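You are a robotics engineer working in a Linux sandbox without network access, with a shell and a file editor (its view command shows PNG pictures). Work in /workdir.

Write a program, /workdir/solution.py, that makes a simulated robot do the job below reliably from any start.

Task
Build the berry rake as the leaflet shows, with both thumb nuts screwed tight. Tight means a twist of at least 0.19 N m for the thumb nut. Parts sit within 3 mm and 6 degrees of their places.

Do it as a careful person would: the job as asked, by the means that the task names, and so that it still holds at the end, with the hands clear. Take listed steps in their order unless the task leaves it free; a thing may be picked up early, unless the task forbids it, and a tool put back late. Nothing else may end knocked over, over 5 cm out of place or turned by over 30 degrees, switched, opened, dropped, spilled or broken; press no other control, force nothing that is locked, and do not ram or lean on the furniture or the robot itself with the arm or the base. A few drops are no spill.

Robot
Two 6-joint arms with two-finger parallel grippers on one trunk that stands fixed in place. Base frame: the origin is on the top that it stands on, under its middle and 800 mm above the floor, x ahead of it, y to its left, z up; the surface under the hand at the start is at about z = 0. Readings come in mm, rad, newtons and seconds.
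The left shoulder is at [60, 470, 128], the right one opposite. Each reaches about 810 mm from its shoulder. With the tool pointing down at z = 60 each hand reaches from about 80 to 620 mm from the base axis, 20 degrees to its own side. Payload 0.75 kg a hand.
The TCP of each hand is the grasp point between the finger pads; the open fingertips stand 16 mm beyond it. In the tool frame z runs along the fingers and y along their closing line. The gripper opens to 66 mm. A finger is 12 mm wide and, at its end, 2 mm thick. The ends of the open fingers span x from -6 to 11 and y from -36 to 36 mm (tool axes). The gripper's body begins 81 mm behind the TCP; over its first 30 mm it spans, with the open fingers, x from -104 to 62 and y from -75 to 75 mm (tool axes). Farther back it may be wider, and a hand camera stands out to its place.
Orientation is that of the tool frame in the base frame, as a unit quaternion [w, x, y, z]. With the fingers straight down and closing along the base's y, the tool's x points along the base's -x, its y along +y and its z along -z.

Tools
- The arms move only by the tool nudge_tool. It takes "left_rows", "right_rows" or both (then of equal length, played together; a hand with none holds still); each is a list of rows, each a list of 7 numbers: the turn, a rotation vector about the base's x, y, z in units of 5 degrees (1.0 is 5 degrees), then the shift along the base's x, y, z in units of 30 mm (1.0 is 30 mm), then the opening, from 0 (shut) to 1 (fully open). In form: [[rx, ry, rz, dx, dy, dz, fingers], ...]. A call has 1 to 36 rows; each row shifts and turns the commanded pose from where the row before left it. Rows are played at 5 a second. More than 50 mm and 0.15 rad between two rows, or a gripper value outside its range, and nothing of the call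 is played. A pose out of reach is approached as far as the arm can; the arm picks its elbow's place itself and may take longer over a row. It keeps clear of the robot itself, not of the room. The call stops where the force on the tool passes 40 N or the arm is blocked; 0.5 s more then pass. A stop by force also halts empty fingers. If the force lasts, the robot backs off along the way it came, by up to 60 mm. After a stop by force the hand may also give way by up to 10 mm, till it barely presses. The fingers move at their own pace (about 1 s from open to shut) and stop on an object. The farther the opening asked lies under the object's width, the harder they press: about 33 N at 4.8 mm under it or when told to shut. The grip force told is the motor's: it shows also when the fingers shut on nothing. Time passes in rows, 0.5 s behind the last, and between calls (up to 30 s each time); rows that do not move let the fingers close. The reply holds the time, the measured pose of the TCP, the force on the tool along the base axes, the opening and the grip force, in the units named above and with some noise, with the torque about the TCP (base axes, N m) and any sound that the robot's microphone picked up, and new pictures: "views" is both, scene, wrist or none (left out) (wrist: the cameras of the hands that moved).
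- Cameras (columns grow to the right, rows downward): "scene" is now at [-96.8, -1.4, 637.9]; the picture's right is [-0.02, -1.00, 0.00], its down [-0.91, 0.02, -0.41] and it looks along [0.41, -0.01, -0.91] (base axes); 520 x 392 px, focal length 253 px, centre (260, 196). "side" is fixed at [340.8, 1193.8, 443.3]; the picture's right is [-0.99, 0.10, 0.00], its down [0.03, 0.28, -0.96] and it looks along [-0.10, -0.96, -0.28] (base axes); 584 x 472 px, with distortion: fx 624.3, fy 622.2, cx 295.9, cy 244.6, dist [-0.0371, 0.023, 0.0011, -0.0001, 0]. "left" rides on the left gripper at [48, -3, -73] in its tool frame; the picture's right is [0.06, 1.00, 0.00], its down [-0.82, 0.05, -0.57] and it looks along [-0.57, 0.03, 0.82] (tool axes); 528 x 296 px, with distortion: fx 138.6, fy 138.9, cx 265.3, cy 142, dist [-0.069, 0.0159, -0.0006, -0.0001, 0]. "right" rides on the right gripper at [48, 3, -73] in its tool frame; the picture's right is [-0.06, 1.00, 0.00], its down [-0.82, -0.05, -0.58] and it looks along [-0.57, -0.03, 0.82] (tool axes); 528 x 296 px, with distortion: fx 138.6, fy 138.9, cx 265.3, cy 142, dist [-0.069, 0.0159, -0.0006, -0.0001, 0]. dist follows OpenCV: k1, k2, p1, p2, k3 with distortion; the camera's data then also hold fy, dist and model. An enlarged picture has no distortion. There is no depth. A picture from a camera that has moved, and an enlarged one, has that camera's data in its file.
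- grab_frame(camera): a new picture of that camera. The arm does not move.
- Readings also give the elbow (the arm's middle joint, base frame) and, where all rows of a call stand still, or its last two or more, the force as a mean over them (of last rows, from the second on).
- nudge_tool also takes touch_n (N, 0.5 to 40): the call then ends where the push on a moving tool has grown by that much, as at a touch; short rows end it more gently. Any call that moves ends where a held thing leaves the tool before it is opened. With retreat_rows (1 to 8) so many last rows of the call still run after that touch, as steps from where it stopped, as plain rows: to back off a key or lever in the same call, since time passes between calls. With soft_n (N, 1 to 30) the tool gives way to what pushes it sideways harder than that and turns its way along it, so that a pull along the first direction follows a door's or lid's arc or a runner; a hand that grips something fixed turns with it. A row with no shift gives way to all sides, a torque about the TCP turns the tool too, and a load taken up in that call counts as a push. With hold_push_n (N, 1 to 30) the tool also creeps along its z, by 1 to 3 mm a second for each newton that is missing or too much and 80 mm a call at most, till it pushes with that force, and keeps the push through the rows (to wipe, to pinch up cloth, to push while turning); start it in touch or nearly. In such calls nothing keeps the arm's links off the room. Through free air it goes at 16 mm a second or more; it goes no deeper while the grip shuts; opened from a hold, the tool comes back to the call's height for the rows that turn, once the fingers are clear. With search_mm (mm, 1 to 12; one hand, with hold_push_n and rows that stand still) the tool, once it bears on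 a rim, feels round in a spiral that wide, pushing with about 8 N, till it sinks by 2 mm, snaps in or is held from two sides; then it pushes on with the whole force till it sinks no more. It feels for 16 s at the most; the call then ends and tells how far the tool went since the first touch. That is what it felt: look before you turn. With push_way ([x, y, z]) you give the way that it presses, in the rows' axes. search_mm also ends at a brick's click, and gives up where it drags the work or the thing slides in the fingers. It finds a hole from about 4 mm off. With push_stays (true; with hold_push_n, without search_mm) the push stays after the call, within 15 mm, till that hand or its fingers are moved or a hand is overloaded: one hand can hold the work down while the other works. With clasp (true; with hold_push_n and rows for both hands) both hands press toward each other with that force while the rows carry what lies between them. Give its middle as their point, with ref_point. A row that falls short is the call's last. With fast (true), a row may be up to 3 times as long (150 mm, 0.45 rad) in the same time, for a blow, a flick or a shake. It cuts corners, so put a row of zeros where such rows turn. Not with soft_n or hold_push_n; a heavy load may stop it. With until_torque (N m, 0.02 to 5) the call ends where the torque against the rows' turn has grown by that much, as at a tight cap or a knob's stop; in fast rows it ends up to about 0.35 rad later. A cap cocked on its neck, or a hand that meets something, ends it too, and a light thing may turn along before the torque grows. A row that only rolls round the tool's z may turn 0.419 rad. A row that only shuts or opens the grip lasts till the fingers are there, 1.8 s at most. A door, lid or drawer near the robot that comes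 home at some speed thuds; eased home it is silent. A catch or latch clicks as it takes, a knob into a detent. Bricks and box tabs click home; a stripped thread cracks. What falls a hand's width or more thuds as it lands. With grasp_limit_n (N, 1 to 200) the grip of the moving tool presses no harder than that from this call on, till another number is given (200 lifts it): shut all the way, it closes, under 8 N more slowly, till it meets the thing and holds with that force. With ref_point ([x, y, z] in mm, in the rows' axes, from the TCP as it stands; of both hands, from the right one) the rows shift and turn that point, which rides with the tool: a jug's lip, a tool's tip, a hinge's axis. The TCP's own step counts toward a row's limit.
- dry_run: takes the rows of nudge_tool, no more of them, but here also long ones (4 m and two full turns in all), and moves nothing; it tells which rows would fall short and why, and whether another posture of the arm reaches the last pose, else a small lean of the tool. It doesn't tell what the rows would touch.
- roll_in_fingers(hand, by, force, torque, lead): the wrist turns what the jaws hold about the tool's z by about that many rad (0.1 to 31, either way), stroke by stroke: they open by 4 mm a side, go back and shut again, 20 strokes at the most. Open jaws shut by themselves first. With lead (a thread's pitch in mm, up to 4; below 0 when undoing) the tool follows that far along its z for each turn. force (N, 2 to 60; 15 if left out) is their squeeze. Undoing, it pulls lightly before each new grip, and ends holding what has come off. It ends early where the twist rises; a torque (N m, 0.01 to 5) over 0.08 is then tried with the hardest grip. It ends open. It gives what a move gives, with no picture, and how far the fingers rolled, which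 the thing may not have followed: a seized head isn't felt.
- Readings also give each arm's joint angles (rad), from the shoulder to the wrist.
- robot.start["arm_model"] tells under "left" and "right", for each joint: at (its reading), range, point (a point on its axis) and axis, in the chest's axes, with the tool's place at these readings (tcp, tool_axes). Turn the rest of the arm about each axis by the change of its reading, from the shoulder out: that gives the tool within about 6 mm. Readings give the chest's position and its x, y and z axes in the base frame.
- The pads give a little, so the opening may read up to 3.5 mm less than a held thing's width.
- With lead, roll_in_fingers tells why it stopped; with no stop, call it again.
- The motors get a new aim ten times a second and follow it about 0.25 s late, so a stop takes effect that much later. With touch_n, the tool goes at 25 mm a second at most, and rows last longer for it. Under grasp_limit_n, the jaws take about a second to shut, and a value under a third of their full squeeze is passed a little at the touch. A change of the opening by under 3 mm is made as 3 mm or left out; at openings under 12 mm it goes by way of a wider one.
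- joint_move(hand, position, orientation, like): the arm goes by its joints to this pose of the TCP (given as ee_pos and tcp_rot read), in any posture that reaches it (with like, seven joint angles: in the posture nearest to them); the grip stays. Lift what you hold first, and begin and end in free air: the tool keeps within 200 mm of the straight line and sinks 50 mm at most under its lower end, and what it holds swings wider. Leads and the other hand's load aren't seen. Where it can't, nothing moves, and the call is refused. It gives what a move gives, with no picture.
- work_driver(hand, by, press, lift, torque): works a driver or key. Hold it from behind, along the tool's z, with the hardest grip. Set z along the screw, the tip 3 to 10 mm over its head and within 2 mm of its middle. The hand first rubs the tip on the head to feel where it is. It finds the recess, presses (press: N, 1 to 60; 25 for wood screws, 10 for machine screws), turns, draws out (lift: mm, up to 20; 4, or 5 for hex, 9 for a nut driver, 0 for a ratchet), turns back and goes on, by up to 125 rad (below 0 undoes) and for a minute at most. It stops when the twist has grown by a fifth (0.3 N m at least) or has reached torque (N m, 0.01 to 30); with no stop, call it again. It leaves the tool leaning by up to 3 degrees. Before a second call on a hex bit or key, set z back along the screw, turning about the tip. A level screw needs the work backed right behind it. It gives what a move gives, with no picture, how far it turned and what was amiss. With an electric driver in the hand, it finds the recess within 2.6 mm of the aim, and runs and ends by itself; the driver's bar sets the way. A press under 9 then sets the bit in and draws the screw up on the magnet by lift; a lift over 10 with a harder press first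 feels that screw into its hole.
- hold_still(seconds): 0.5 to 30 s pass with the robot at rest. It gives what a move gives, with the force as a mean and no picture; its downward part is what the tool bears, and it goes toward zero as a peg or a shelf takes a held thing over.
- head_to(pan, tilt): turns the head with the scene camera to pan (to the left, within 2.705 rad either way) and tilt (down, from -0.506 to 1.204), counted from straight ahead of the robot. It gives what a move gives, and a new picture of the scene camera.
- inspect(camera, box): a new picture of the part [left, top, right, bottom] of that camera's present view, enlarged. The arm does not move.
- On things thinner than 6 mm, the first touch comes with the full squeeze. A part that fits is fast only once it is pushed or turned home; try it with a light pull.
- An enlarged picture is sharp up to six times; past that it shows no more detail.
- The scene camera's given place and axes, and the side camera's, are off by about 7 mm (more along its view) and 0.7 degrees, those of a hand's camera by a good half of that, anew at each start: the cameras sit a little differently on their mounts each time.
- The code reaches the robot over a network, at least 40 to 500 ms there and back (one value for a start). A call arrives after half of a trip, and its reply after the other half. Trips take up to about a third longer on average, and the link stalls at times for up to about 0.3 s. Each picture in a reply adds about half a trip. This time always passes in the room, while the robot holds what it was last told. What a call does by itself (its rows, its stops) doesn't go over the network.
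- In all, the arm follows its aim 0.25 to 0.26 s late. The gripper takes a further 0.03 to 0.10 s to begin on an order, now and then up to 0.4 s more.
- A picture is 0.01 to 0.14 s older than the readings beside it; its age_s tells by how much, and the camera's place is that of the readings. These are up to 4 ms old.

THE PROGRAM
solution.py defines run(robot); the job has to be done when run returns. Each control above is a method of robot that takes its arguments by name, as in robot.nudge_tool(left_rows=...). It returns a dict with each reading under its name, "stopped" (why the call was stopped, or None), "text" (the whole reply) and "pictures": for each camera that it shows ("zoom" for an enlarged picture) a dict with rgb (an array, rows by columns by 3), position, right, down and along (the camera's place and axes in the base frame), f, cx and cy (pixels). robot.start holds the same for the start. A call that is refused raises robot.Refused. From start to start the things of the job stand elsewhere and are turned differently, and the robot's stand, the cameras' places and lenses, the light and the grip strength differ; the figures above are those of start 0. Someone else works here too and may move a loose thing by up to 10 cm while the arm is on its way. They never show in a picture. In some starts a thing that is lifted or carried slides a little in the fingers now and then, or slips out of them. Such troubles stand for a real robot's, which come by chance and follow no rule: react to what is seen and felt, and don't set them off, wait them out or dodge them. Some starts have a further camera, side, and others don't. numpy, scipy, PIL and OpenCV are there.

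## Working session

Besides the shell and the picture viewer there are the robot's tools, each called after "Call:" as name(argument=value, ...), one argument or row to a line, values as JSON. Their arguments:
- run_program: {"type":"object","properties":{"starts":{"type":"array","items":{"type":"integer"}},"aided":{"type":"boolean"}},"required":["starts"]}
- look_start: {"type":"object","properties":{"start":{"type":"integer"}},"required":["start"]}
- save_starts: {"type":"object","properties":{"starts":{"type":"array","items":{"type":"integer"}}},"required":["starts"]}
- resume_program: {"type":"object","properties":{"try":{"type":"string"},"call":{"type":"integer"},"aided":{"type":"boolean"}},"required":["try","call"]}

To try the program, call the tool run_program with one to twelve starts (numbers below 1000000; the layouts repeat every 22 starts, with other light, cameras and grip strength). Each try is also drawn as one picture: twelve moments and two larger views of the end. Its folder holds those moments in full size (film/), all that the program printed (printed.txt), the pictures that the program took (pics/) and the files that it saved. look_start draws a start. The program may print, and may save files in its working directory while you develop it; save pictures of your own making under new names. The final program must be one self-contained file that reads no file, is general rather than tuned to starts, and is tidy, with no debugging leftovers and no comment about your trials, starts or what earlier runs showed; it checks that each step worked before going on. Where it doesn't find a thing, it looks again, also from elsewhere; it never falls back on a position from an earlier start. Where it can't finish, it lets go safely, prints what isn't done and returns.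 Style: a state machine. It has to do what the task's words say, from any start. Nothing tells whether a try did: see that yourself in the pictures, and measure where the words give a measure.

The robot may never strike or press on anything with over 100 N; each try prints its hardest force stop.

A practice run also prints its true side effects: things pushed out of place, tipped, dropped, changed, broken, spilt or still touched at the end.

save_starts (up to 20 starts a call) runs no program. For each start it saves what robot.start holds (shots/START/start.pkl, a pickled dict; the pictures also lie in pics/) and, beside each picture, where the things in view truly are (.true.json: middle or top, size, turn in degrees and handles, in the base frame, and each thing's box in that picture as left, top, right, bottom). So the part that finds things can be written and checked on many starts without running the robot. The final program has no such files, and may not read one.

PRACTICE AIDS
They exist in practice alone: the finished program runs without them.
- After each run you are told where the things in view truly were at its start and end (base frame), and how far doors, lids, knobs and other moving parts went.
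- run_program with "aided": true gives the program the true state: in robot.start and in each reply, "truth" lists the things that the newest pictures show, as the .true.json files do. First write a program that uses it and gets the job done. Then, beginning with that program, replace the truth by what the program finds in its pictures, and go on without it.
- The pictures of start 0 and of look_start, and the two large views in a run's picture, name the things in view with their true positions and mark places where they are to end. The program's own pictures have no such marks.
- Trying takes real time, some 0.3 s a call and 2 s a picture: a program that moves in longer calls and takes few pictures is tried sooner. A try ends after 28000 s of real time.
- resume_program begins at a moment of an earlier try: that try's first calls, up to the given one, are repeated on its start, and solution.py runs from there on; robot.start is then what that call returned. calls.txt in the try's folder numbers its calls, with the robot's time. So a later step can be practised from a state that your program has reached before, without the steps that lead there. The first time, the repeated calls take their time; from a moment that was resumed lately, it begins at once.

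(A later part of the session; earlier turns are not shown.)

View /tmp/o.png

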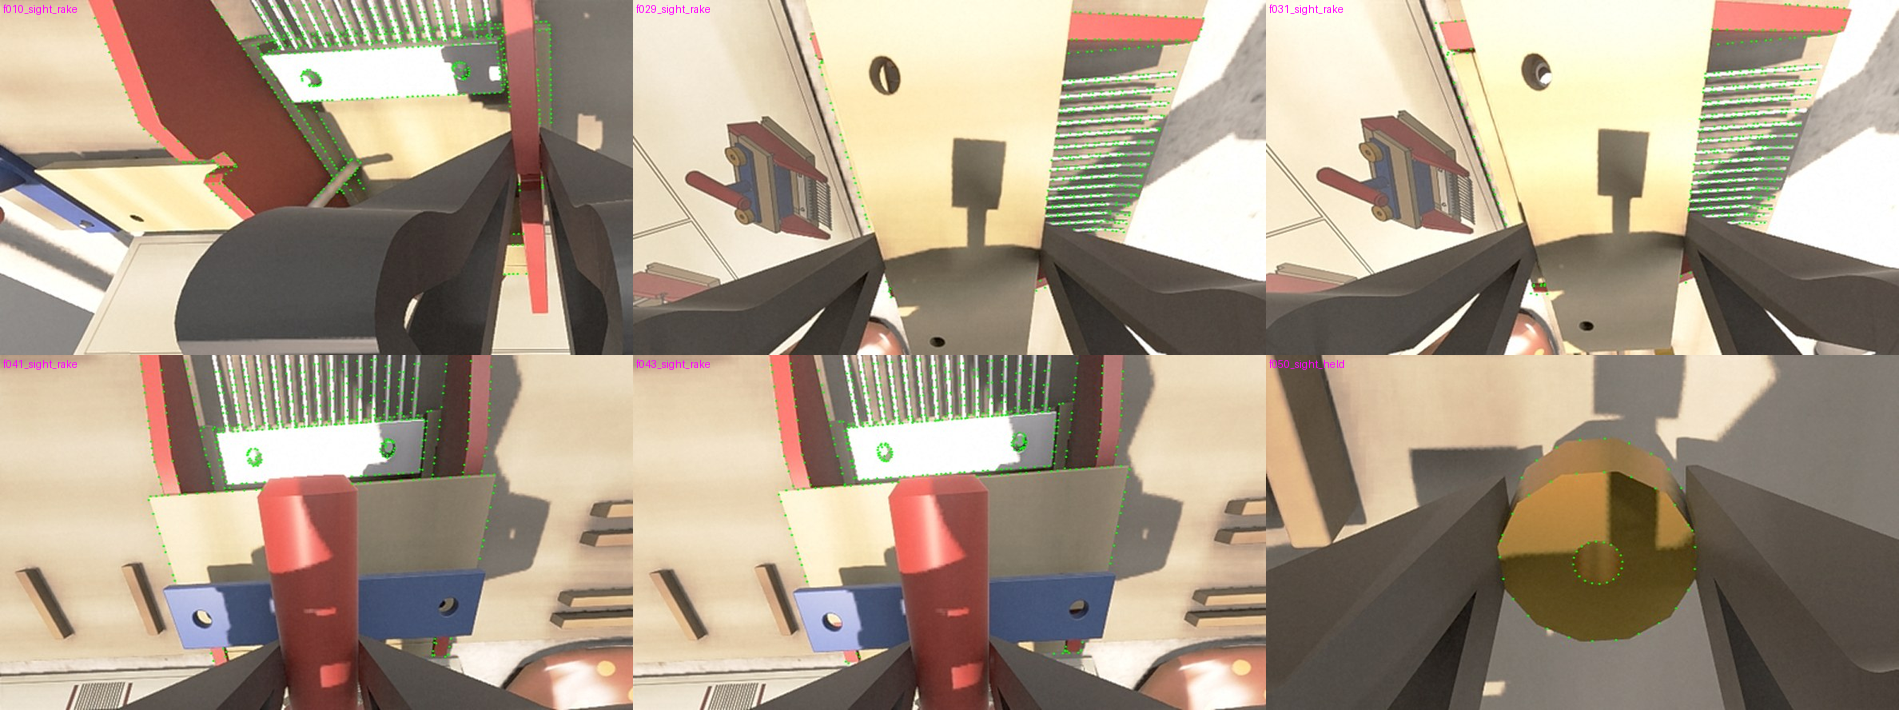

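```bash
cd /workdir; wc -l src/*.py dev/*.py; cat build.sh; cat src/10_geom.py src/25_parts.py
```

```text
   191 src/10_geom.py
   264 src/20_vision.py
   118 src/25_parts.py
   111 src/30_kinds.py
   302 src/40_arm.py
   131 src/50_head.py
   137 src/60_plan.py
   267 src/70_hand.py
   161 src/80_job.py
    44 dev/ba.py
    22 dev/dv.py
    19 dev/e1.py
    34 dev/e2.py
    34 dev/e3.py
    24 dev/e4.py
    39 dev/e5.py
   113 dev/hooks.py
    37 dev/lib0.py
    39 dev/models_param.py
    31 dev/t_plan.py
     3 dev/x1.py
  2121 total
#!/bin/bash
# usage: build.sh [extra dev files]
cd /workdir; cat src/*.py "$@" > solution.py; python3 -c "import ast;ast.parse(open('solution.py').read())"
from collections import namedtuple
from dataclasses import dataclass
from enum import Enum, auto

import numpy as np
import cv2
from scipy.spatial import ConvexHull
from scipy.spatial.transform import Rotation


# ---------------------------------------------------------------- poses (4 x 4, mm)

def pose(x=0.0, y=0.0, z=0.0, rx=0.0, ry=0.0, rz=0.0):
    """A pose from a place and turns in degrees about x, then y, then z."""
    T = np.eye(4)
    T[:3, :3] = Rotation.from_euler('xyz', [rx, ry, rz], degrees=True).as_matrix()
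    T[:3, 3] = x, y, z
    return T


def frame(R, p):
    T = np.eye(4)
    T[:3, :3], T[:3, 3] = R, p
    return T


def inv(T):
    return frame(T[:3, :3].T, -T[:3, :3].T @ T[:3, 3])


def apply(T, P):
    return np.asarray(P, float) @ T[:3, :3].T + T[:3, 3]


def unit(v):
    v = np.asarray(v, float)
    return v / np.maximum(np.linalg.norm(v, axis=-1, keepdims=True), 1e-12)


def turn_matrix(vector):
    return cv2.Rodrigues(np.asarray(vector, float))[0]


def turn_vector(R):
    return Rotation.from_matrix(R[:3, :3]).as_rotvec()


def twisted(T, twist, pivot):
    """T turned by twist[:3] (rad) about pivot and then shifted by twist[3:]."""
    R = turn_matrix(twist[:3])
    return frame(R @ T[:3, :3], R @ (T[:3, 3] - pivot) + pivot + twist[3:])


def twist_between(A, B, pivot=None):
    """The twist that takes A to B, about pivot (A's origin if left out)."""
    pivot = A[:3, 3] if pivot is None else pivot
    M = B @ inv(A)
    return np.r_[turn_vector(M), apply(M, pivot) - pivot]


def shifted(T, x=0.0, y=0.0, z=0.0):
    return pose(x, y, z) @ T


def yaw_of(T):
    return float(np.degrees(np.arctan2(T[1, 0], T[0, 0])))


def tilt_of(T):
    return float(np.degrees(np.arccos(np.clip(T[2, 2], -1, 1))))


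def wrap(angle, period=360.0):
    return (angle + period / 2) % period - period / 2


# ---------------------------------------------------------------- shapes

class Solid:
    """A convex solid: its bounding planes and its edges."""

    def __init__(self, points, drawn=True):
        self.points, self.drawn = np.asarray(points, float), drawn
        hull = ConvexHull(self.points)
        faces = hull.equations
        self.planes = faces[np.unique(faces.round(4) + 0.0, axis=0, return_index=True)[1]]
        self.edges = []
        for i, (corners, others) in enumerate(zip(hull.simplices, hull.neighbors)):
            for k, j in enumerate(others):
                if j > i and faces[i, :3] @ faces[j, :3] < 0.9999:
                    a, b = self.points[np.delete(corners, k)]
                    self.edges.append((a, b, faces[i, :3], faces[j, :3]))

    def holds(self, P, margin=0.0):
        return (P @ self.planes[:, :3].T + self.planes[:, 3] < margin).all(axis=1)


def box(xs, ys, zs, drawn=True):
    return Solid([(x, y, z) for x in xs for y in ys for z in zs], drawn)


def slab(outline, ys, drawn=True):
    """An outline in x and z, drawn out along y."""
    return Solid([(x, y, z) for x, z in outline for y in ys], drawn)


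def lathe(profile, place=None, sides=24, drawn=True):
    """A turned solid about the z of place, from (radius, height) pairs."""
    angles = np.arange(sides) * 2 * np.pi / sides
    points = [(r * np.cos(a), r * np.sin(a), z) for r, z in profile for a in angles]
    return Solid(points if place is None else apply(place, points), drawn)


def rod(a, b, radius, sides=8, drawn=True):
    a, b = np.asarray(a, float), np.asarray(b, float)
    turn = Rotation.align_vectors([b - a], [[0, 0, 1]])[0].as_matrix()
    return lathe([(radius, 0), (radius, np.linalg.norm(b - a))], frame(turn, a), sides, drawn)


class Shape:
    """Convex solids and the rims of bores, with sample points along all their edges."""
    STEP = 2.5

    def __init__(self, solids, bores=(), rough=None):
        self.solids = list(solids)
        self.rough = rough or self.solids
        rows = [self._edge_rows(s) for s in self.solids if s.drawn]
        rows += [self._rim_rows(*bore) for bore in bores]
        self.rows = np.vstack(rows) if rows else np.zeros((0, 14))
        corners = np.vstack([s.points for s in self.solids])
        self.low, self.high = corners.min(axis=0), corners.max(axis=0)
        self.middle = (self.low + self.high) / 2
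        self.corners = np.array([(x, y, z) for x in (0, 1) for y in (0, 1) for z in (0, 1)]) * (self.high - self.low) + self.low
        cloud = np.vstack([corners, self.rows[:, :3]])
        self.cloud = cloud[np.unique(np.round(cloud / 7), axis=0, return_index=True)[1]]

    def _edge_rows(self, solid):
        """Per sample: point, tangent, both face normals, length, and whether only an outline shows it."""
        rows = []
        for a, b, n1, n2 in solid.edges:
            length = np.linalg.norm(b - a)
            count = max(1, int(round(length / self.STEP)))
            rest = np.r_[(b - a) / length, n1, n2, length / count, n1 @ n2 > 0.85]
            points = a + np.outer((np.arange(count) + 0.5) / count, b - a)
            rows.append(np.c_[points, np.tile(rest, (count, 1))])
        rows = np.vstack(rows)
        P, n1, n2 = rows[:, :3], rows[:, 6:9], rows[:, 9:12]
        out, across = unit(n1 + n2), unit(n1 - n2)
        covered = np.zeros((3, len(rows)), bool)
        for other in self.solids:
            if other is not solid:
                for k, way in enumerate((out, across, -across)):
                    covered[k] |= other.holds(P + 0.2 * way)
        free = ~covered.any(axis=0)
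        crease = covered[0] & (covered[1] ^ covered[2])
        return rows[free | crease]

    @staticmethod
    def _rim_rows(centre, radius, up):
        angles = np.arange(20) * 2 * np.pi / 20
        ring = np.c_[np.cos(angles), np.sin(angles), 0 * angles]
        normal = np.tile([0.0, 0.0, up], (20, 1))
        return np.c_[centre + radius * ring, np.cross(normal, ring), normal, normal,
                     np.full(20, 2 * radius * 2 * np.pi / 20), np.zeros(20)]

    def distance(self, P, far=40.0):
        """About how far the nearest of the points lies from the shape; below zero inside it."""
        P = P[((P > self.low - far) & (P < self.high + far)).all(axis=1)]
        if not len(P):
            return far
        return min(far, *((P @ s.planes[:, :3].T + s.planes[:, 3]).max(axis=1).min() for s in self.rough))

    def hides(self, P, eye):
        """Which of the points this shape hides from the eye, all in the shape's frame."""
        hidden = np.zeros(len(P), bool)
        near = np.flatnonzero(_pierces(np.r_[np.c_[np.eye(3), -self.high], np.c_[-np.eye(3), self.low]], P, eye, 0.0))
        for solid in self.solids:
            if len(near):
                hit = _pierces(solid.planes, P[near], eye, 0.12)
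                hidden[near[hit]] = True
                near = near[~hit]
        return hidden


def _pierces(planes, P, eye, shrink):
    start = P @ planes[:, :3].T + (planes[:, 3] + shrink)
    slope = (planes[:, :3] @ eye + planes[:, 3] + shrink) - start
    slope[np.abs(slope) < 1e-9] = 1e-9
    t = -start / slope
    enter = np.maximum(np.where(slope < 0, t, 0).max(axis=1), 0)
    return enter < np.minimum(np.where(slope > 0, t, 1).min(axis=1), 1)


# ---------------------------------------------------------------- the kit (mm)
# Every part has its z up and its x toward the rake's back, as it sits in the finished rake.

def _body():
    solids = [box((-57.5, 57.5), (-76, 76), (0, 10)),
              box((49.3, 57.5), (-60.5, 60.5), (10, 65.8)),
              box((30.5, 49.3), (-60.5, 60.5), (58.8, 65.8))]
    for k in (1, -1):
        solids += [box((-57.5, 48), (55.1 * k, 61.05 * k), (10, 20)),
                   box((-57.5, 48), (69.95 * k, 76 * k), (10, 20)),
                   box((-57.5, -43), (61.05 * k, 69.95 * k), (10, 20)),
                   box((38, 48), (61.05 * k, 69.95 * k), (10, 20)),
                   lathe([(3, 10), (3, 97), (2, 98)], pose(14.5, 50 * k)),
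                   lathe([(3, 10), (3, 26.5), (1.8, 28)], pose(-43.5, 35 * k))]
    return Shape(solids)


def _comb():
    bar = box((-10.9, 10.9), (-52.7, 52.7), (0, 14))
    tines = []
    for y in np.arange(-7, 8) * 6.96:
        tines += [rod((-10.9, y, 4), (-66.3, y, 4), 1.0, 12), rod((-66.3, y, 4), (-80.8, y, 10.3), 1.0, 12)]
    rough = [bar, box((-66, -11), (-50, 50), (3, 5)), slab([(-66, 3), (-66, 5), (-81, 11.3), (-81, 9.3)], (-50, 50))]
    return Shape([bar] + tines, [((0, y, 14), 3.75, 1) for y in (35, -35)], rough)


def _side():
    ys = (-3.95, 3.95)
    return Shape([slab([(-89.9, 10.2), (-89.9, 20), (-10.2, 56), (5.4, 56), (7.6, 53.8), (7.6, 10.2)], ys),
                  box((7.6, 14.4), ys, (10.2, 47)),
                  slab([(14.4, 10.2), (14.4, 53.8), (16.6, 56), (89.9, 56), (89.9, 10.2)], ys),
                  box((-10, 70), ys, (0, 10.2))])


def _gate():
    return Shape([lathe([(2.75, -69.3), (2.75, 69.3)], pose(rx=90)),
                  lathe([(4.25, -52), (4.25, 52)], pose(rx=90)),
                  box((-1.25, 1.25), (-52, 52), (-30, -2))])


def _handle():
    return Shape([box((-12.9, 12.9), (-62, 62), (0, 6)),
                  lathe([(8, 6), (8, 47)]),
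                  lathe([(8, -45), (11, -42), (11, 42), (8, 45)], pose(z=47, ry=90))],
                 [((0, y, 6), 4.0, 1) for y in (50, -50)])


def _board():
    solids = [box((-112.5, 112.5), (-350, 350), (0, 13))]
    for k in (1, -1):
        solids += [box((x + 4.8 * k, x + 11.5 * k), (170.2, 249.8), (13, 29)) for x in (30, 85)]
        solids.append(box((-75 + 1.8 * k, -75 + 8.6 * k), (-190, -110), (13, 24)))
    return Shape(solids)


BODY, COMB, SIDE, GATE, HANDLE, BOARD = _body(), _comb(), _side(), _gate(), _handle(), _board()
TOP = Shape([box((-29, 29), (-72, 72), (0, 10))], [((15, y, 10), 3.75, 1) for y in (50, -50)])
NUT = Shape([lathe([(12.85, 5), (12.85, 16)]), lathe([(6.8, 0), (6.8, 5)])], [((0, 0, 16), 3.2, 1), ((0, 0, 0), 3.2, -1)])
HOLDERS = Shape(BOARD.solids[1:])
BOARD_TOP = 13.0

# Where the board's holders present their parts, in the board's frame.
BODY_HOME = pose(32.5, 0, 13)
SIDE_HOMES = (pose(30, 240, 13, rz=-90), pose(85, 240, 13, rz=-90))
GATE_HOME = pose(-75, -150, 43)
TOP_HOME = pose(65, -172, 23)
HANDLE_HOME = pose(48, -300, 13, rz=90)

# Where the leaflet puts the parts, in the body's frame.
COMB_SEAT = pose(-43.5, 0, 10)
SIDE_SEATS = {'right': pose(-32.5, -65.5, 10), 'left': pose(-32.5, 65.5, 10)}
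GATE_SEAT = pose(-21.5, 0, 59.75)
TOP_SEAT = pose(-0.5, 0, 66)
HANDLE_SEAT = pose(14.5, 0, 76)
NUT_SEATS = {'right': pose(14.5, -50, 82), 'left': pose(14.5, 50, 82)}
SIDE_TONGUE = [(-10, 0, 0), (70, 0, 0)]
SLOT_DEPTH = 10.0


# ---------------------------------------------------------------- the gripper, in the tool frame

def _finger(k, margin=0.0):
    """One finger with its tip at y = 0, as the hand's camera sees it."""
    def level(z, xs, ys):
        return [(x + dx, k * (y + dy), z) for x, dx in zip(xs, (-margin, margin)) for y, dy in zip(ys, (-margin, margin))]
    wedge = level(16 + margin, (-2.5, 7.5), (0, 1.1)) + level(-34, (-24.5, 15.6), (7.3, 30.2))
    root = level(-34, (-18, 20), (4, 19)) + level(-52, (-25, 30), (6, 26)) + level(-75, (-28, 32), (6, 30))
    return Shape([Solid(wedge), Solid(root, drawn=False)])


def _lattice(xs, ys, zs, step=13.0):
    axes = [np.linspace(a, b, int(np.ceil(abs(b - a) / step)) + 1) for a, b in (xs, ys, zs)]
    return np.stack(np.meshgrid(*axes), axis=-1).reshape(-1, 3)


FINGERS = {k: _finger(k) for k in (1, -1)}
FINGER_MASKS = {k: _finger(k, 0.7) for k in (1, -1)}
TIP_X, TIP_Z = 2.5, 16.0
FINGER_CLOUD = np.vstack([_lattice((TIP_X - half, TIP_X + half), (0.1 * h, min(1 + 0.47 * h, 26)), (TIP_Z - h,) * 2, 6.0)
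                          for h in (0, 3, 7, 12, 18, 24, 30, 37, 45, 55, 65, 78, 90) for half in [min(5 + 0.345 * h, 28)]])
PALM_CLOUD = np.vstack([_lattice((-20, 25), (-75, 75), (-81, -108), 16), _lattice((30, 62), (-12, 12), (-62, -100)),
                        _lattice((-112, -56), (-24, 24), (-92, -140), 25), _lattice((-30, 30), (-30, 30), (-120, -220), 35)])


def gripper_cloud(opening):
    finger = FINGER_CLOUD + (0, opening / 2, 0)
    return np.vstack([finger, finger * (1, -1, 1), PALM_CLOUD])


def grasp(x, y, z, yaw, lean=0.0):
    """The tool's pose with its fingertips at a point, pointing down and leaning about its closing line.

    With yaw 0 the fingers close along y and the hand's camera is on the -x side;
    a lean above 0 moves the wrist to the camera's side.
    """
    return pose(x, y, z, rz=yaw) @ pose(ry=180 - lean) @ pose(-TIP_X, 0, -TIP_Z)
```

```bash
cd /workdir; cat src/30_kinds.py src/40_arm.py
```

```text
# ---------------------------------------------------------------- how each sort of part is handled

Pinch = namedtuple('Pinch', 'tool width cost')


def pinches(x, z, width, yaws, leans, cost=0.0, y=0.0):
    """Ways to hold a part, as tool poses in its frame; a leaning fingertip stays as low as an upright one."""
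    return [Pinch(grasp(x, y, z + 4 * abs(np.sin(np.radians(lean))), yaw, lean), width, cost + abs(lean) / 10)
            for yaw in yaws for lean in leans]


def nut_pinches():
    """Across the rim, deep or shallow; an upright tool has the nut on its own axis."""
    return [Pinch(pose(z=z, rz=yaw) @ pose(ry=180 - lean) @ pose(z=depth - TIP_Z), 25.5, cost + abs(lean) / 10)
            for z, depth, cost in ((11, 3, 0), (13, 2, 3)) for yaw in (0, 180)
            for lean in (0, 15, -15, 30, -30, 45, -45, 60, -60, 90, -90, 135, -135, 180)]


@dataclass
class Kind:
    shape: Shape
    material: str
    pinches: list
    marks: list                 # the points that have to meet their counterparts
    entry: float                # height over the seat at which they do
    play: float                 # how far off they may then be
    rests: list                 # the ways it can lie, as turns about x and y
    turns: tuple = (0,)         # turns about z that leave it the same


LEANS = (0, 15, -15, 30, -30, 42, -42)
KINDS = {
    'comb': Kind(COMB, 'steel', [p for y in (0, 14, -14, 24, -24) for p in pinches(0, 7, 21.8, (90, -90), LEANS, abs(y) / 12, y)],
                 [(0, 35, 0), (0, -35, 0)], 18, 0.6, [(0, 0)]),
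    'side': Kind(SIDE, 'red', [p for x in (2, -6, -14) for p in pinches(x, 42 + min(x + 6, 0) * 0.45, 8, (0, 180), LEANS, (2 - x) / 4)],
                 SIDE_TONGUE, SLOT_DEPTH, 0.4, [(0, 0), (90, 0), (-90, 0)]),
    'gate': Kind(GATE, 'blue', pinches(0, -3.5, 8.5, (90, -90), LEANS), [(0, 65, 0), (0, -65, 0)], 8, 0.9,
                 [(0, 0), (0, 84)], (0, 180)),
    'top': Kind(TOP, 'wood', pinches(0, 2.5, 58, (90, -90), LEANS), [(15, 50, 0), (15, -50, 0)], 32, 0.5, [(0, 0)]),
    'handle': Kind(HANDLE, 'blue', pinches(0, 42, 22, (0, 180), LEANS), [(0, 50, 0), (0, -50, 0)], 22, 0.6,
                   [(0, 0), (0, 55), (130, 0)], (0, 180)),
    'nut': Kind(NUT, 'brass', nut_pinches(), [(0, 0, 0)], 16, 0.5,
                [(0, 0), (0, 35), (0, 90), (0, 180)], tuple(range(0, 360, 30))),
}


class Part:
    def __init__(self, name, kind):
        self.name, self.kind = name, KINDS[kind]
        self.shape = self.kind.shape
        self.T = None           # where it was last seen
        self.seat = None        # its pose in the body's frame, once it is fitted there
        self.tight = False

    def middle(self):
        return apply(self.T, self.shape.middle)


class World:
    """The parts board, the rake's body and the parts, in the base frame."""
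    MAST = Shape([rod((0, 0, 0), (-45, 0, 640), 32, drawn=False), lathe([(50, 0), (50, 25)], drawn=False)])

    def __init__(self):
        self.board = self.body = None
        self.parts = {name: Part(name, name.split()[-1])
                      for name in ('comb', 'near side', 'far side', 'gate', 'top', 'handle', 'first nut', 'second nut')}

    def lay_out(self, board):
        """Expects the parts that have a holder in it."""
        self.board, self.body = board, board @ BODY_HOME
        homes = zip(('near side', 'far side', 'gate', 'top', 'handle'), SIDE_HOMES + (GATE_HOME, TOP_HOME, HANDLE_HOME))
        for name, home in homes:
            self.parts[name].T = board @ home

    def move_body(self, T):
        self.body = T
        for part in self.parts.values():
            if part.seat is not None:
                part.T = T @ part.seat

    def rake(self, without=None):
        """The rake as far as it is built, in the body's frame."""
        return [(BODY, np.eye(4))] + [(p.shape, p.seat) for p in self.parts.values() if p.seat is not None and p is not without]

    def standing(self, without=None):
        parts = [(p.shape, p.T) for p in self.parts.values() if p.T is not None and p is not without]
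        return [(BOARD, self.board), (BODY, self.body)] + parts

    def level(self, point):
        """The height of the board or the table under a point."""
        return BOARD_TOP if BOARD.solids[0].holds(apply(inv(self.board), [(point[0], point[1], 5)]))[0] else 0.0

    def in_the_way(self, part, T):
        """Whether a part lying at T is on the ground that the finished rake takes up, or hard by it."""
        x, y, _ = apply(inv(self.body) @ T, part.shape.cloud).T
        return bool(((x > -140) & (x < 60) & (np.abs(y) < 84)).any())

    def in_workspace(self, point):
        x, y, _ = apply(inv(self.board), point)
        return -280 < x < 150 and -400 < y < 520

    def clearance(self, cloud, without=None, far=30.0, floor=True):
        """How far the points keep from all that stands here, and from the clutter behind and beside the board."""
        x, y, z = apply(inv(self.board), cloud).T
        clutter = min((127 + 0.6 * z - x).min() / 1.17, np.maximum(y + 385, z - 240).min(), np.maximum(520 - y, z - 120).min())
        things = self.standing(without) + [(self.MAST, np.eye(4))]
        if not floor:
            things[0] = (HOLDERS, self.board)
        return min(z.min() if floor else far, clutter, *(shape.distance(apply(inv(T), cloud), far) for shape, T in things))


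# ---------------------------------------------------------------- the arms

class Setback(Exception):
    """A step didn't work; the state machine decides what to try next."""


class Link:
    """The robot with its newest readings."""

    def __init__(self, robot):
        self.robot, self.readings = robot, robot.start

    def call(self, tool, **arguments):
        reply = getattr(self.robot, tool)(**arguments)
        if 'left_ee_pos' in reply:
            self.readings = reply
        return reply

    def enlarge(self, camera, whole, points, most=6.0):
        """An enlarged picture that holds the points; whole is a View with that camera's lens and place."""
        size = np.array([whole.width, whole.height], float)
        uv = np.clip(whole.project(points), 0, size)
        half = size / 2 * np.clip((np.ptp(uv, axis=0) / size).max(), 1 / most, 1)
        middle = np.clip((uv.min(axis=0) + uv.max(axis=0)) / 2, half, size - half)
        return self.call('inspect', camera=camera, box=np.r_[middle - half, middle + half].round(1).tolist())['pictures']['zoom']


class Arm:
    """One arm. Its poses are true ones: the readings with a calibration learnt from its camera."""
    FULL_OPENING = 66.0
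    LONGEST_REACH = 600.0
    # Calibration: joint zeros, sag of three joints, shift of the foot, twist of the camera's mount.
    DOUBT = np.r_[np.radians([1.0, 1.5, 1.5, 2.5, 2.5, 3.0, 0.3, 0.3, 0.3]), 9, 9, 1.5, np.radians([0.5] * 3), 3, 3, 7]
    SCATTER = np.radians([0.06, 0.07, 0.07, 0.08, 0.08, 0.1])

    def __init__(self, link, name):
        self.link, self.name = link, name
        start = link.robot.start
        model = start['arm_model'][name]
        chest = frame(np.array(start['chest axes']).T, start['chest position'])
        self.used = [j for j, axis in enumerate(model['axis']) if np.linalg.norm(axis) > 0.5]
        self.axes = unit(np.array(model['axis'])[self.used] @ chest[:3, :3].T)
        self.points = apply(chest, np.array(model['point'])[self.used])
        self.zero = np.array(model['at'])[self.used]
        self.range = np.array(model['range'])[self.used]
        self.end = chest @ frame(Rotation.from_matrix(np.array(model['tool_axes']).T).as_matrix(), model['tcp'])
        self.shoulder = self.points[1]
        self.side = np.sign(self.shoulder[1])
        self.lens = start['pictures'][name]
        self.given_mount = inv(self.end) @ camera_pose(self.lens)
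        self.error, self.covariance = np.zeros(len(self.DOUBT)), np.diag(self.DOUBT ** 2)
        self.sightings = []
        self.slack = np.zeros(6)
        self.order = start[name + '_opening']
        self.held, self.in_hand = None, None
        self.read()
        self.aim = self.chain(self.q)[0]

    # ---- kinematics

    def chain(self, q):
        """The tool's pose, the Jacobian and the joints' places at these angles."""
        T, axes, points = np.eye(4), [], []
        for axis, point, angle in zip(self.axes, self.points, q - self.zero):
            axes.append(T[:3, :3] @ axis)
            points.append(apply(T, point))
            R = turn_matrix(axis * angle)
            T = T @ frame(R, point - R @ point)
        T, axes, points = T @ self.end, np.array(axes), np.array(points)
        return T, np.r_[axes.T, np.cross(axes, T[:3, 3] - points).T], points

    def true_tool(self, q, error=None):
        error = self.error if error is None else error
        J = self.chain(q)[1]
        sag = np.zeros(6)
        sag[[1, 2, 4]] = error[6:9] * J[5, [1, 2, 4]] / (500, 300, 200)
        return shifted(self.chain(q + error[:6] + sag)[0], *error[9:12])

    def mount(self, error=None):
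        error = self.error if error is None else error
        return self.given_mount @ twisted(np.eye(4), error[12:], np.zeros(3))

    def solve(self, T, margin=0.0):
        """The joint angles for a true pose of the tool, or None where it is out of reach."""
        wrist = apply(T, (0, 0, -200)) - self.error[9:12] - self.shoulder
        if not 150 < np.linalg.norm(wrist) < self.LONGEST_REACH - margin or np.hypot(*wrist[:2]) < 70:
            return None
        q = np.array([np.arctan2(-self.side * wrist[1], wrist[0]), 0.1, 1.6, 0.0, 1.3, 0.0])
        q[5] = wrap(q[5] + turn_vector(T @ inv(self.chain(q)[0])) @ self.chain(q)[1][:3, 5], 2 * np.pi)
        for _ in range(30):
            miss = twist_between(self.true_tool(q), T)
            if np.abs(miss[:3]).max() < 2e-4 and np.abs(miss[3:]).max() < 0.03:
                q[5] = wrap(q[5], 2 * np.pi)
                within = (q > self.range[:, 0] + 0.06).all() and (q < self.range[:, 1] - 0.06).all()
                return q if within and q[4] > 0.25 else None
            step = np.linalg.lstsq(self.chain(q)[1], miss, rcond=None)[0]
            q = q + step * min(1.0, 0.4 / np.abs(step).max())
        return None

    # ---- readings and pictures

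    def read(self, given=None):
        """Takes over the newest readings; the tool's pose as read sharpens the rounded joint angles."""
        readings = self.link.readings
        weight = 1 / np.array([3e-4] * 3 + [0.1] * 3)
        if given is None:
            w, x, y, z = readings[self.name + '_tcp_rot']
            given = frame(Rotation.from_quat([x, y, z, w]).as_matrix(), readings[self.name + '_ee_pos'])
            weight[:3] /= 2.5
        q = np.array(readings[self.name + '_joint angles'])[self.used]
        T, J, _ = self.chain(q)
        A = np.r_[J * weight[:, None], np.eye(6) / 5e-4]
        self.q = q + np.linalg.lstsq(A, np.r_[twist_between(T, given) * weight, np.zeros(6)], rcond=None)[0]
        self.tool = self.true_tool(self.q)
        self.opening = readings[self.name + '_opening']
        self.force = np.array(readings[self.name + '_wrist_force'])

    def view(self, points=None, most=6.0):
        """A picture of these points, or else of all that lies ahead of the fingers."""
        if points is None:
            points = apply(self.tool @ self.mount(), [(x, y, 100) for x in (-95, 95) for y in (-85, 15)])
        picture = self.link.enlarge(self.name, View(self.lens, self.tool @ self.mount()), points, most)
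        self.read(camera_pose(picture) @ inv(self.given_mount))
        return View(picture, self.tool @ self.mount())

    def finger_masks(self):
        return [(shape, self.tool @ pose(y=k * self.opening / 2)) for k, shape in FINGER_MASKS.items()]

    def cloud(self, T, opening=None):
        """Points all over the gripper and what it holds, with the tool at T."""
        points = gripper_cloud(max(self.opening, self.order) if opening is None else opening)
        if self.held is not None:
            points = np.vstack([points, apply(self.in_hand, self.held.shape.cloud)])
        return apply(T, points)

    # ---- calibration

    def _camera(self, q, error):
        """The camera's pose at these joint angles; with none, its pose in the tool frame."""
        return self.mount(error) if q is None else self.true_tool(q, error) @ self.mount(error)

    def _camera_slopes(self, q, pivot):
        here = self._camera(q, self.error)
        return np.array([twist_between(here, self._camera(q, self.error + step), pivot) / step.sum()
                         for step in np.diag(self.DOUBT * 1e-3)]).T

    def doubt(self):
        """The covariance of the camera's pose now, about the TCP."""
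        G = self._camera_slopes(self.q, self.tool[:3, 3])
        return G @ self.covariance @ G.T + np.diag(spread(0.25, 0.25, 0.6, 0.6) ** 2)

    def learn(self, q, camera, pivot, evidence):
        """Adds a measured pose of the camera and fits the calibration to all such poses anew."""
        noise = np.linalg.inv(evidence + np.diag(spread(20, 20, 50, 50) ** -2)) + np.diag(spread(0.12, 0.12, 0.3, 0.3) ** 2)
        self.sightings.append([q, camera, pivot, np.linalg.inv(noise), None])
        for again in range(2):
            H, b = np.diag(self.DOUBT ** -2), -self.error / self.DOUBT ** 2
            for sighting in self.sightings:
                q, camera, pivot, weight, G = sighting
                if G is None or len(self.sightings) < 5:
                    G = sighting[4] = self._camera_slopes(q, pivot)
                miss = twist_between(self._camera(q, self.error), camera, pivot)
                if again:
                    weight = weight / (1 + miss @ weight @ miss / 25)
                H, b = H + G.T @ weight @ G, b + G.T @ weight @ miss
            self.covariance = np.linalg.inv(H)
            self.error = self.error + self.covariance @ b
        self.tool = self.true_tool(self.q)

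    def sight_fingers(self):
        """Measures where the camera sits against the open fingertips."""
        tips = [(x, y, z) for x, z in ((14, 24), (-8, -8)) for y in (-50, 50)]
        view = self.view(apply(self.tool, tips))
        view.place = self.mount()
        fingers = [(shape, pose(y=k * self.opening / 2)) for k, shape in FINGERS.items()]
        pivot = np.array([0, 0, TIP_Z])
        G = self._camera_slopes(None, pivot)
        fit = Fitter([view], fingers, np.eye(4), G @ self.covariance @ G.T, pivot=pivot).search(30)
        if fit.good(0.45, 30):
            self.learn(None, inv(fit.T) @ view.place, pivot, fit.evidence)
        return fit.good(0.45, 30)

    # ---- moving

    def _play(self):
        """Half the band within which friction holds each joint against its motor."""
        reach = abs(self.chain(self.q)[1][5, 1])
        return np.radians([0.28, 0.08 + 0.0012 * reach, 0.33, 0.1, 0.16, 0.26])

    def send(self, poses, rest=1, **options):
        """Plays the steps between these poses, as the motors count them; returns the last reply."""
        fingers = float(np.clip(self.order / self.FULL_OPENING, 0, 1))
        rows = []
        for step in map(twist_between, poses, poses[1:]):
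            count = int(max(np.linalg.norm(step[:3]) / 0.145, np.linalg.norm(step[3:]) / 48)) + 1
            rows += [step / count] * count
        rows += [np.zeros(6)] * rest
        for row in rows:
            self.aim = twisted(self.aim, row, self.aim[:3, 3])
        rows = [np.r_[np.degrees(row[:3]) / 5, row[3:] / 30, fingers].round(5).tolist() for row in rows]
        for first in range(0, len(rows), 36):
            reply = self.link.call('nudge_tool', **{self.name + '_rows': rows[first:first + 36]}, **options)
            if reply['stopped']:
                break
        self.read()
        if reply['stopped']:
            self.aim, self.slack = self.chain(self.q)[0], np.zeros(6)
            if not options:
                raise Setback('the %s arm was stopped: %s' % (self.name, reply['stopped']))
        return reply

    def lag(self):
        """How far the commanded pose lies below the pose reached."""
        return self.chain(self.q)[0][2, 3] - self.aim[2, 3]

    def drive(self, path, chosen=None, eagerness=0.8, **options):
        """Follows a list of joint angles; each joint's aim leads it by what friction holds back."""
        before, play = self.q, self._play()
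        start = command = before + self.slack * play
        poses, last, slack = [self.chain(start)[0]], before, self.slack
        for q in path:
            moving = np.abs(q - last) > np.radians(0.05) if chosen is None else chosen
            going = np.sign(q - last)
            lead = np.where(going * slack > eagerness, slack, eagerness * going)
            slack = np.where(moving, lead, slack if chosen is None else 0.6 * slack)
            command, last = q + slack * play, q
            poses.append(self.chain(command)[0])
        reply = self.send(poses, **options)
        went = self.q - before
        self.slack = np.clip((command - self.q) / play, -1, 1)
        self.slack = np.where((np.abs(went) > np.radians(0.12)) & (went * slack > 0), np.sign(went), self.slack)
        if reply['stopped']:
            self.slack = np.zeros(6)
        return reply

    def line(self, A, B, pace=25.0):
        """Joint angles that take the TCP straight from A to B, or None."""
        qa = self.q if A is None else self.solve(A)
        A = self.tool if A is None else A
        qb = self.solve(B)
        if qa is None or qb is None:
            return None
        count = int(np.ceil(max(np.linalg.norm(B[:3, 3] - A[:3, 3]) / pace, np.abs(qb - qa).max() * 200 / pace,
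                                np.linalg.norm(turn_vector(B @ inv(A))) * 220 / pace, 0.5)))
        path = []
        for share in np.arange(1, count) / count:
            q = qa + share * (qb - qa)
            aim = frame(self.true_tool(q)[:3, :3], A[:3, 3] + share * (B[:3, 3] - A[:3, 3]))
            for _ in range(4):
                step = np.linalg.lstsq(self.chain(q)[1], twist_between(self.true_tool(q), aim), rcond=None)[0]
                q = q + step * min(1.0, 0.3 / max(np.abs(step).max(), 1e-9))
            path.append(q)
        return path + [qb]

    def move(self, goal, pace=20.0, **options):
        path = self.line(None, goal, pace)
        if path is None:
            raise Setback('out of reach')
        return self.drive(path, **options)

    def misses(self, goal, points, within):
        """The matrix that turns a twist of the tool into the points' moves, in units of their tolerance."""
        levers = apply(self.tool, points) - self.tool[:3, 3]
        return np.vstack([np.c_[np.cross(lever, np.eye(3)), np.eye(3)] / np.array(within)[:, None] for lever in levers])

    def trim(self, goal, points, within):
        """One small step toward the goal, by those joints whose scatter is worth it; False where none is."""
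        A = np.vstack([self.misses(goal, points, within) / np.sqrt(len(points)), np.c_[np.eye(3) * 50, np.zeros((3, 3))]])
        miss, AJ = A @ twist_between(self.tool, goal), A @ self.chain(self.q)[1]
        scatter = (np.linalg.norm(AJ, axis=0) * self.SCATTER) ** 2
        best = (miss @ miss, np.zeros(6, bool), np.zeros(6))
        for code in range(1, 64):
            chosen, step = (code >> np.arange(6)) & 1 > 0, np.zeros(6)
            step[chosen] = np.linalg.lstsq(AJ[:, chosen], miss, rcond=None)[0]
            cost = ((AJ @ step - miss) ** 2).sum() + 0.5 * scatter[chosen].sum()
            if cost < best[0]:
                best = (cost, chosen, step)
        if best[1].any():
            self.drive([self.q + best[2]], best[1], 0.7)
        return bool(best[1].any())

    def settle(self, goal, within, points=((TIP_X, 0, TIP_Z),), tries=12):
        """Brings points of the tool frame to their places, within so many mm along x, y and z, against the joints' friction."""
        miss = twist_between(self.tool, goal)
        if np.linalg.norm(miss[3:]) > 6 or np.linalg.norm(miss[:3]) > 0.05:
            self.move(goal, 10.0)
        for attempt in range(tries):
            miss = twist_between(self.tool, goal)
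            leeway = 1 + max(0, attempt - 5) / 10
            if np.abs(self.misses(goal, points, within) @ miss).max() < leeway and np.linalg.norm(miss[:3]) < 0.02 * leeway:
                return True
            if not self.trim(goal, points, within):
                break
        return False

    def grip(self, opening, **options):
        """Sets the fingers and waits for them; returns the opening reached."""
        self.order = float(np.clip(opening, 0, self.FULL_OPENING))
        self.send([], rest=3, **options)
        return self.opening
```

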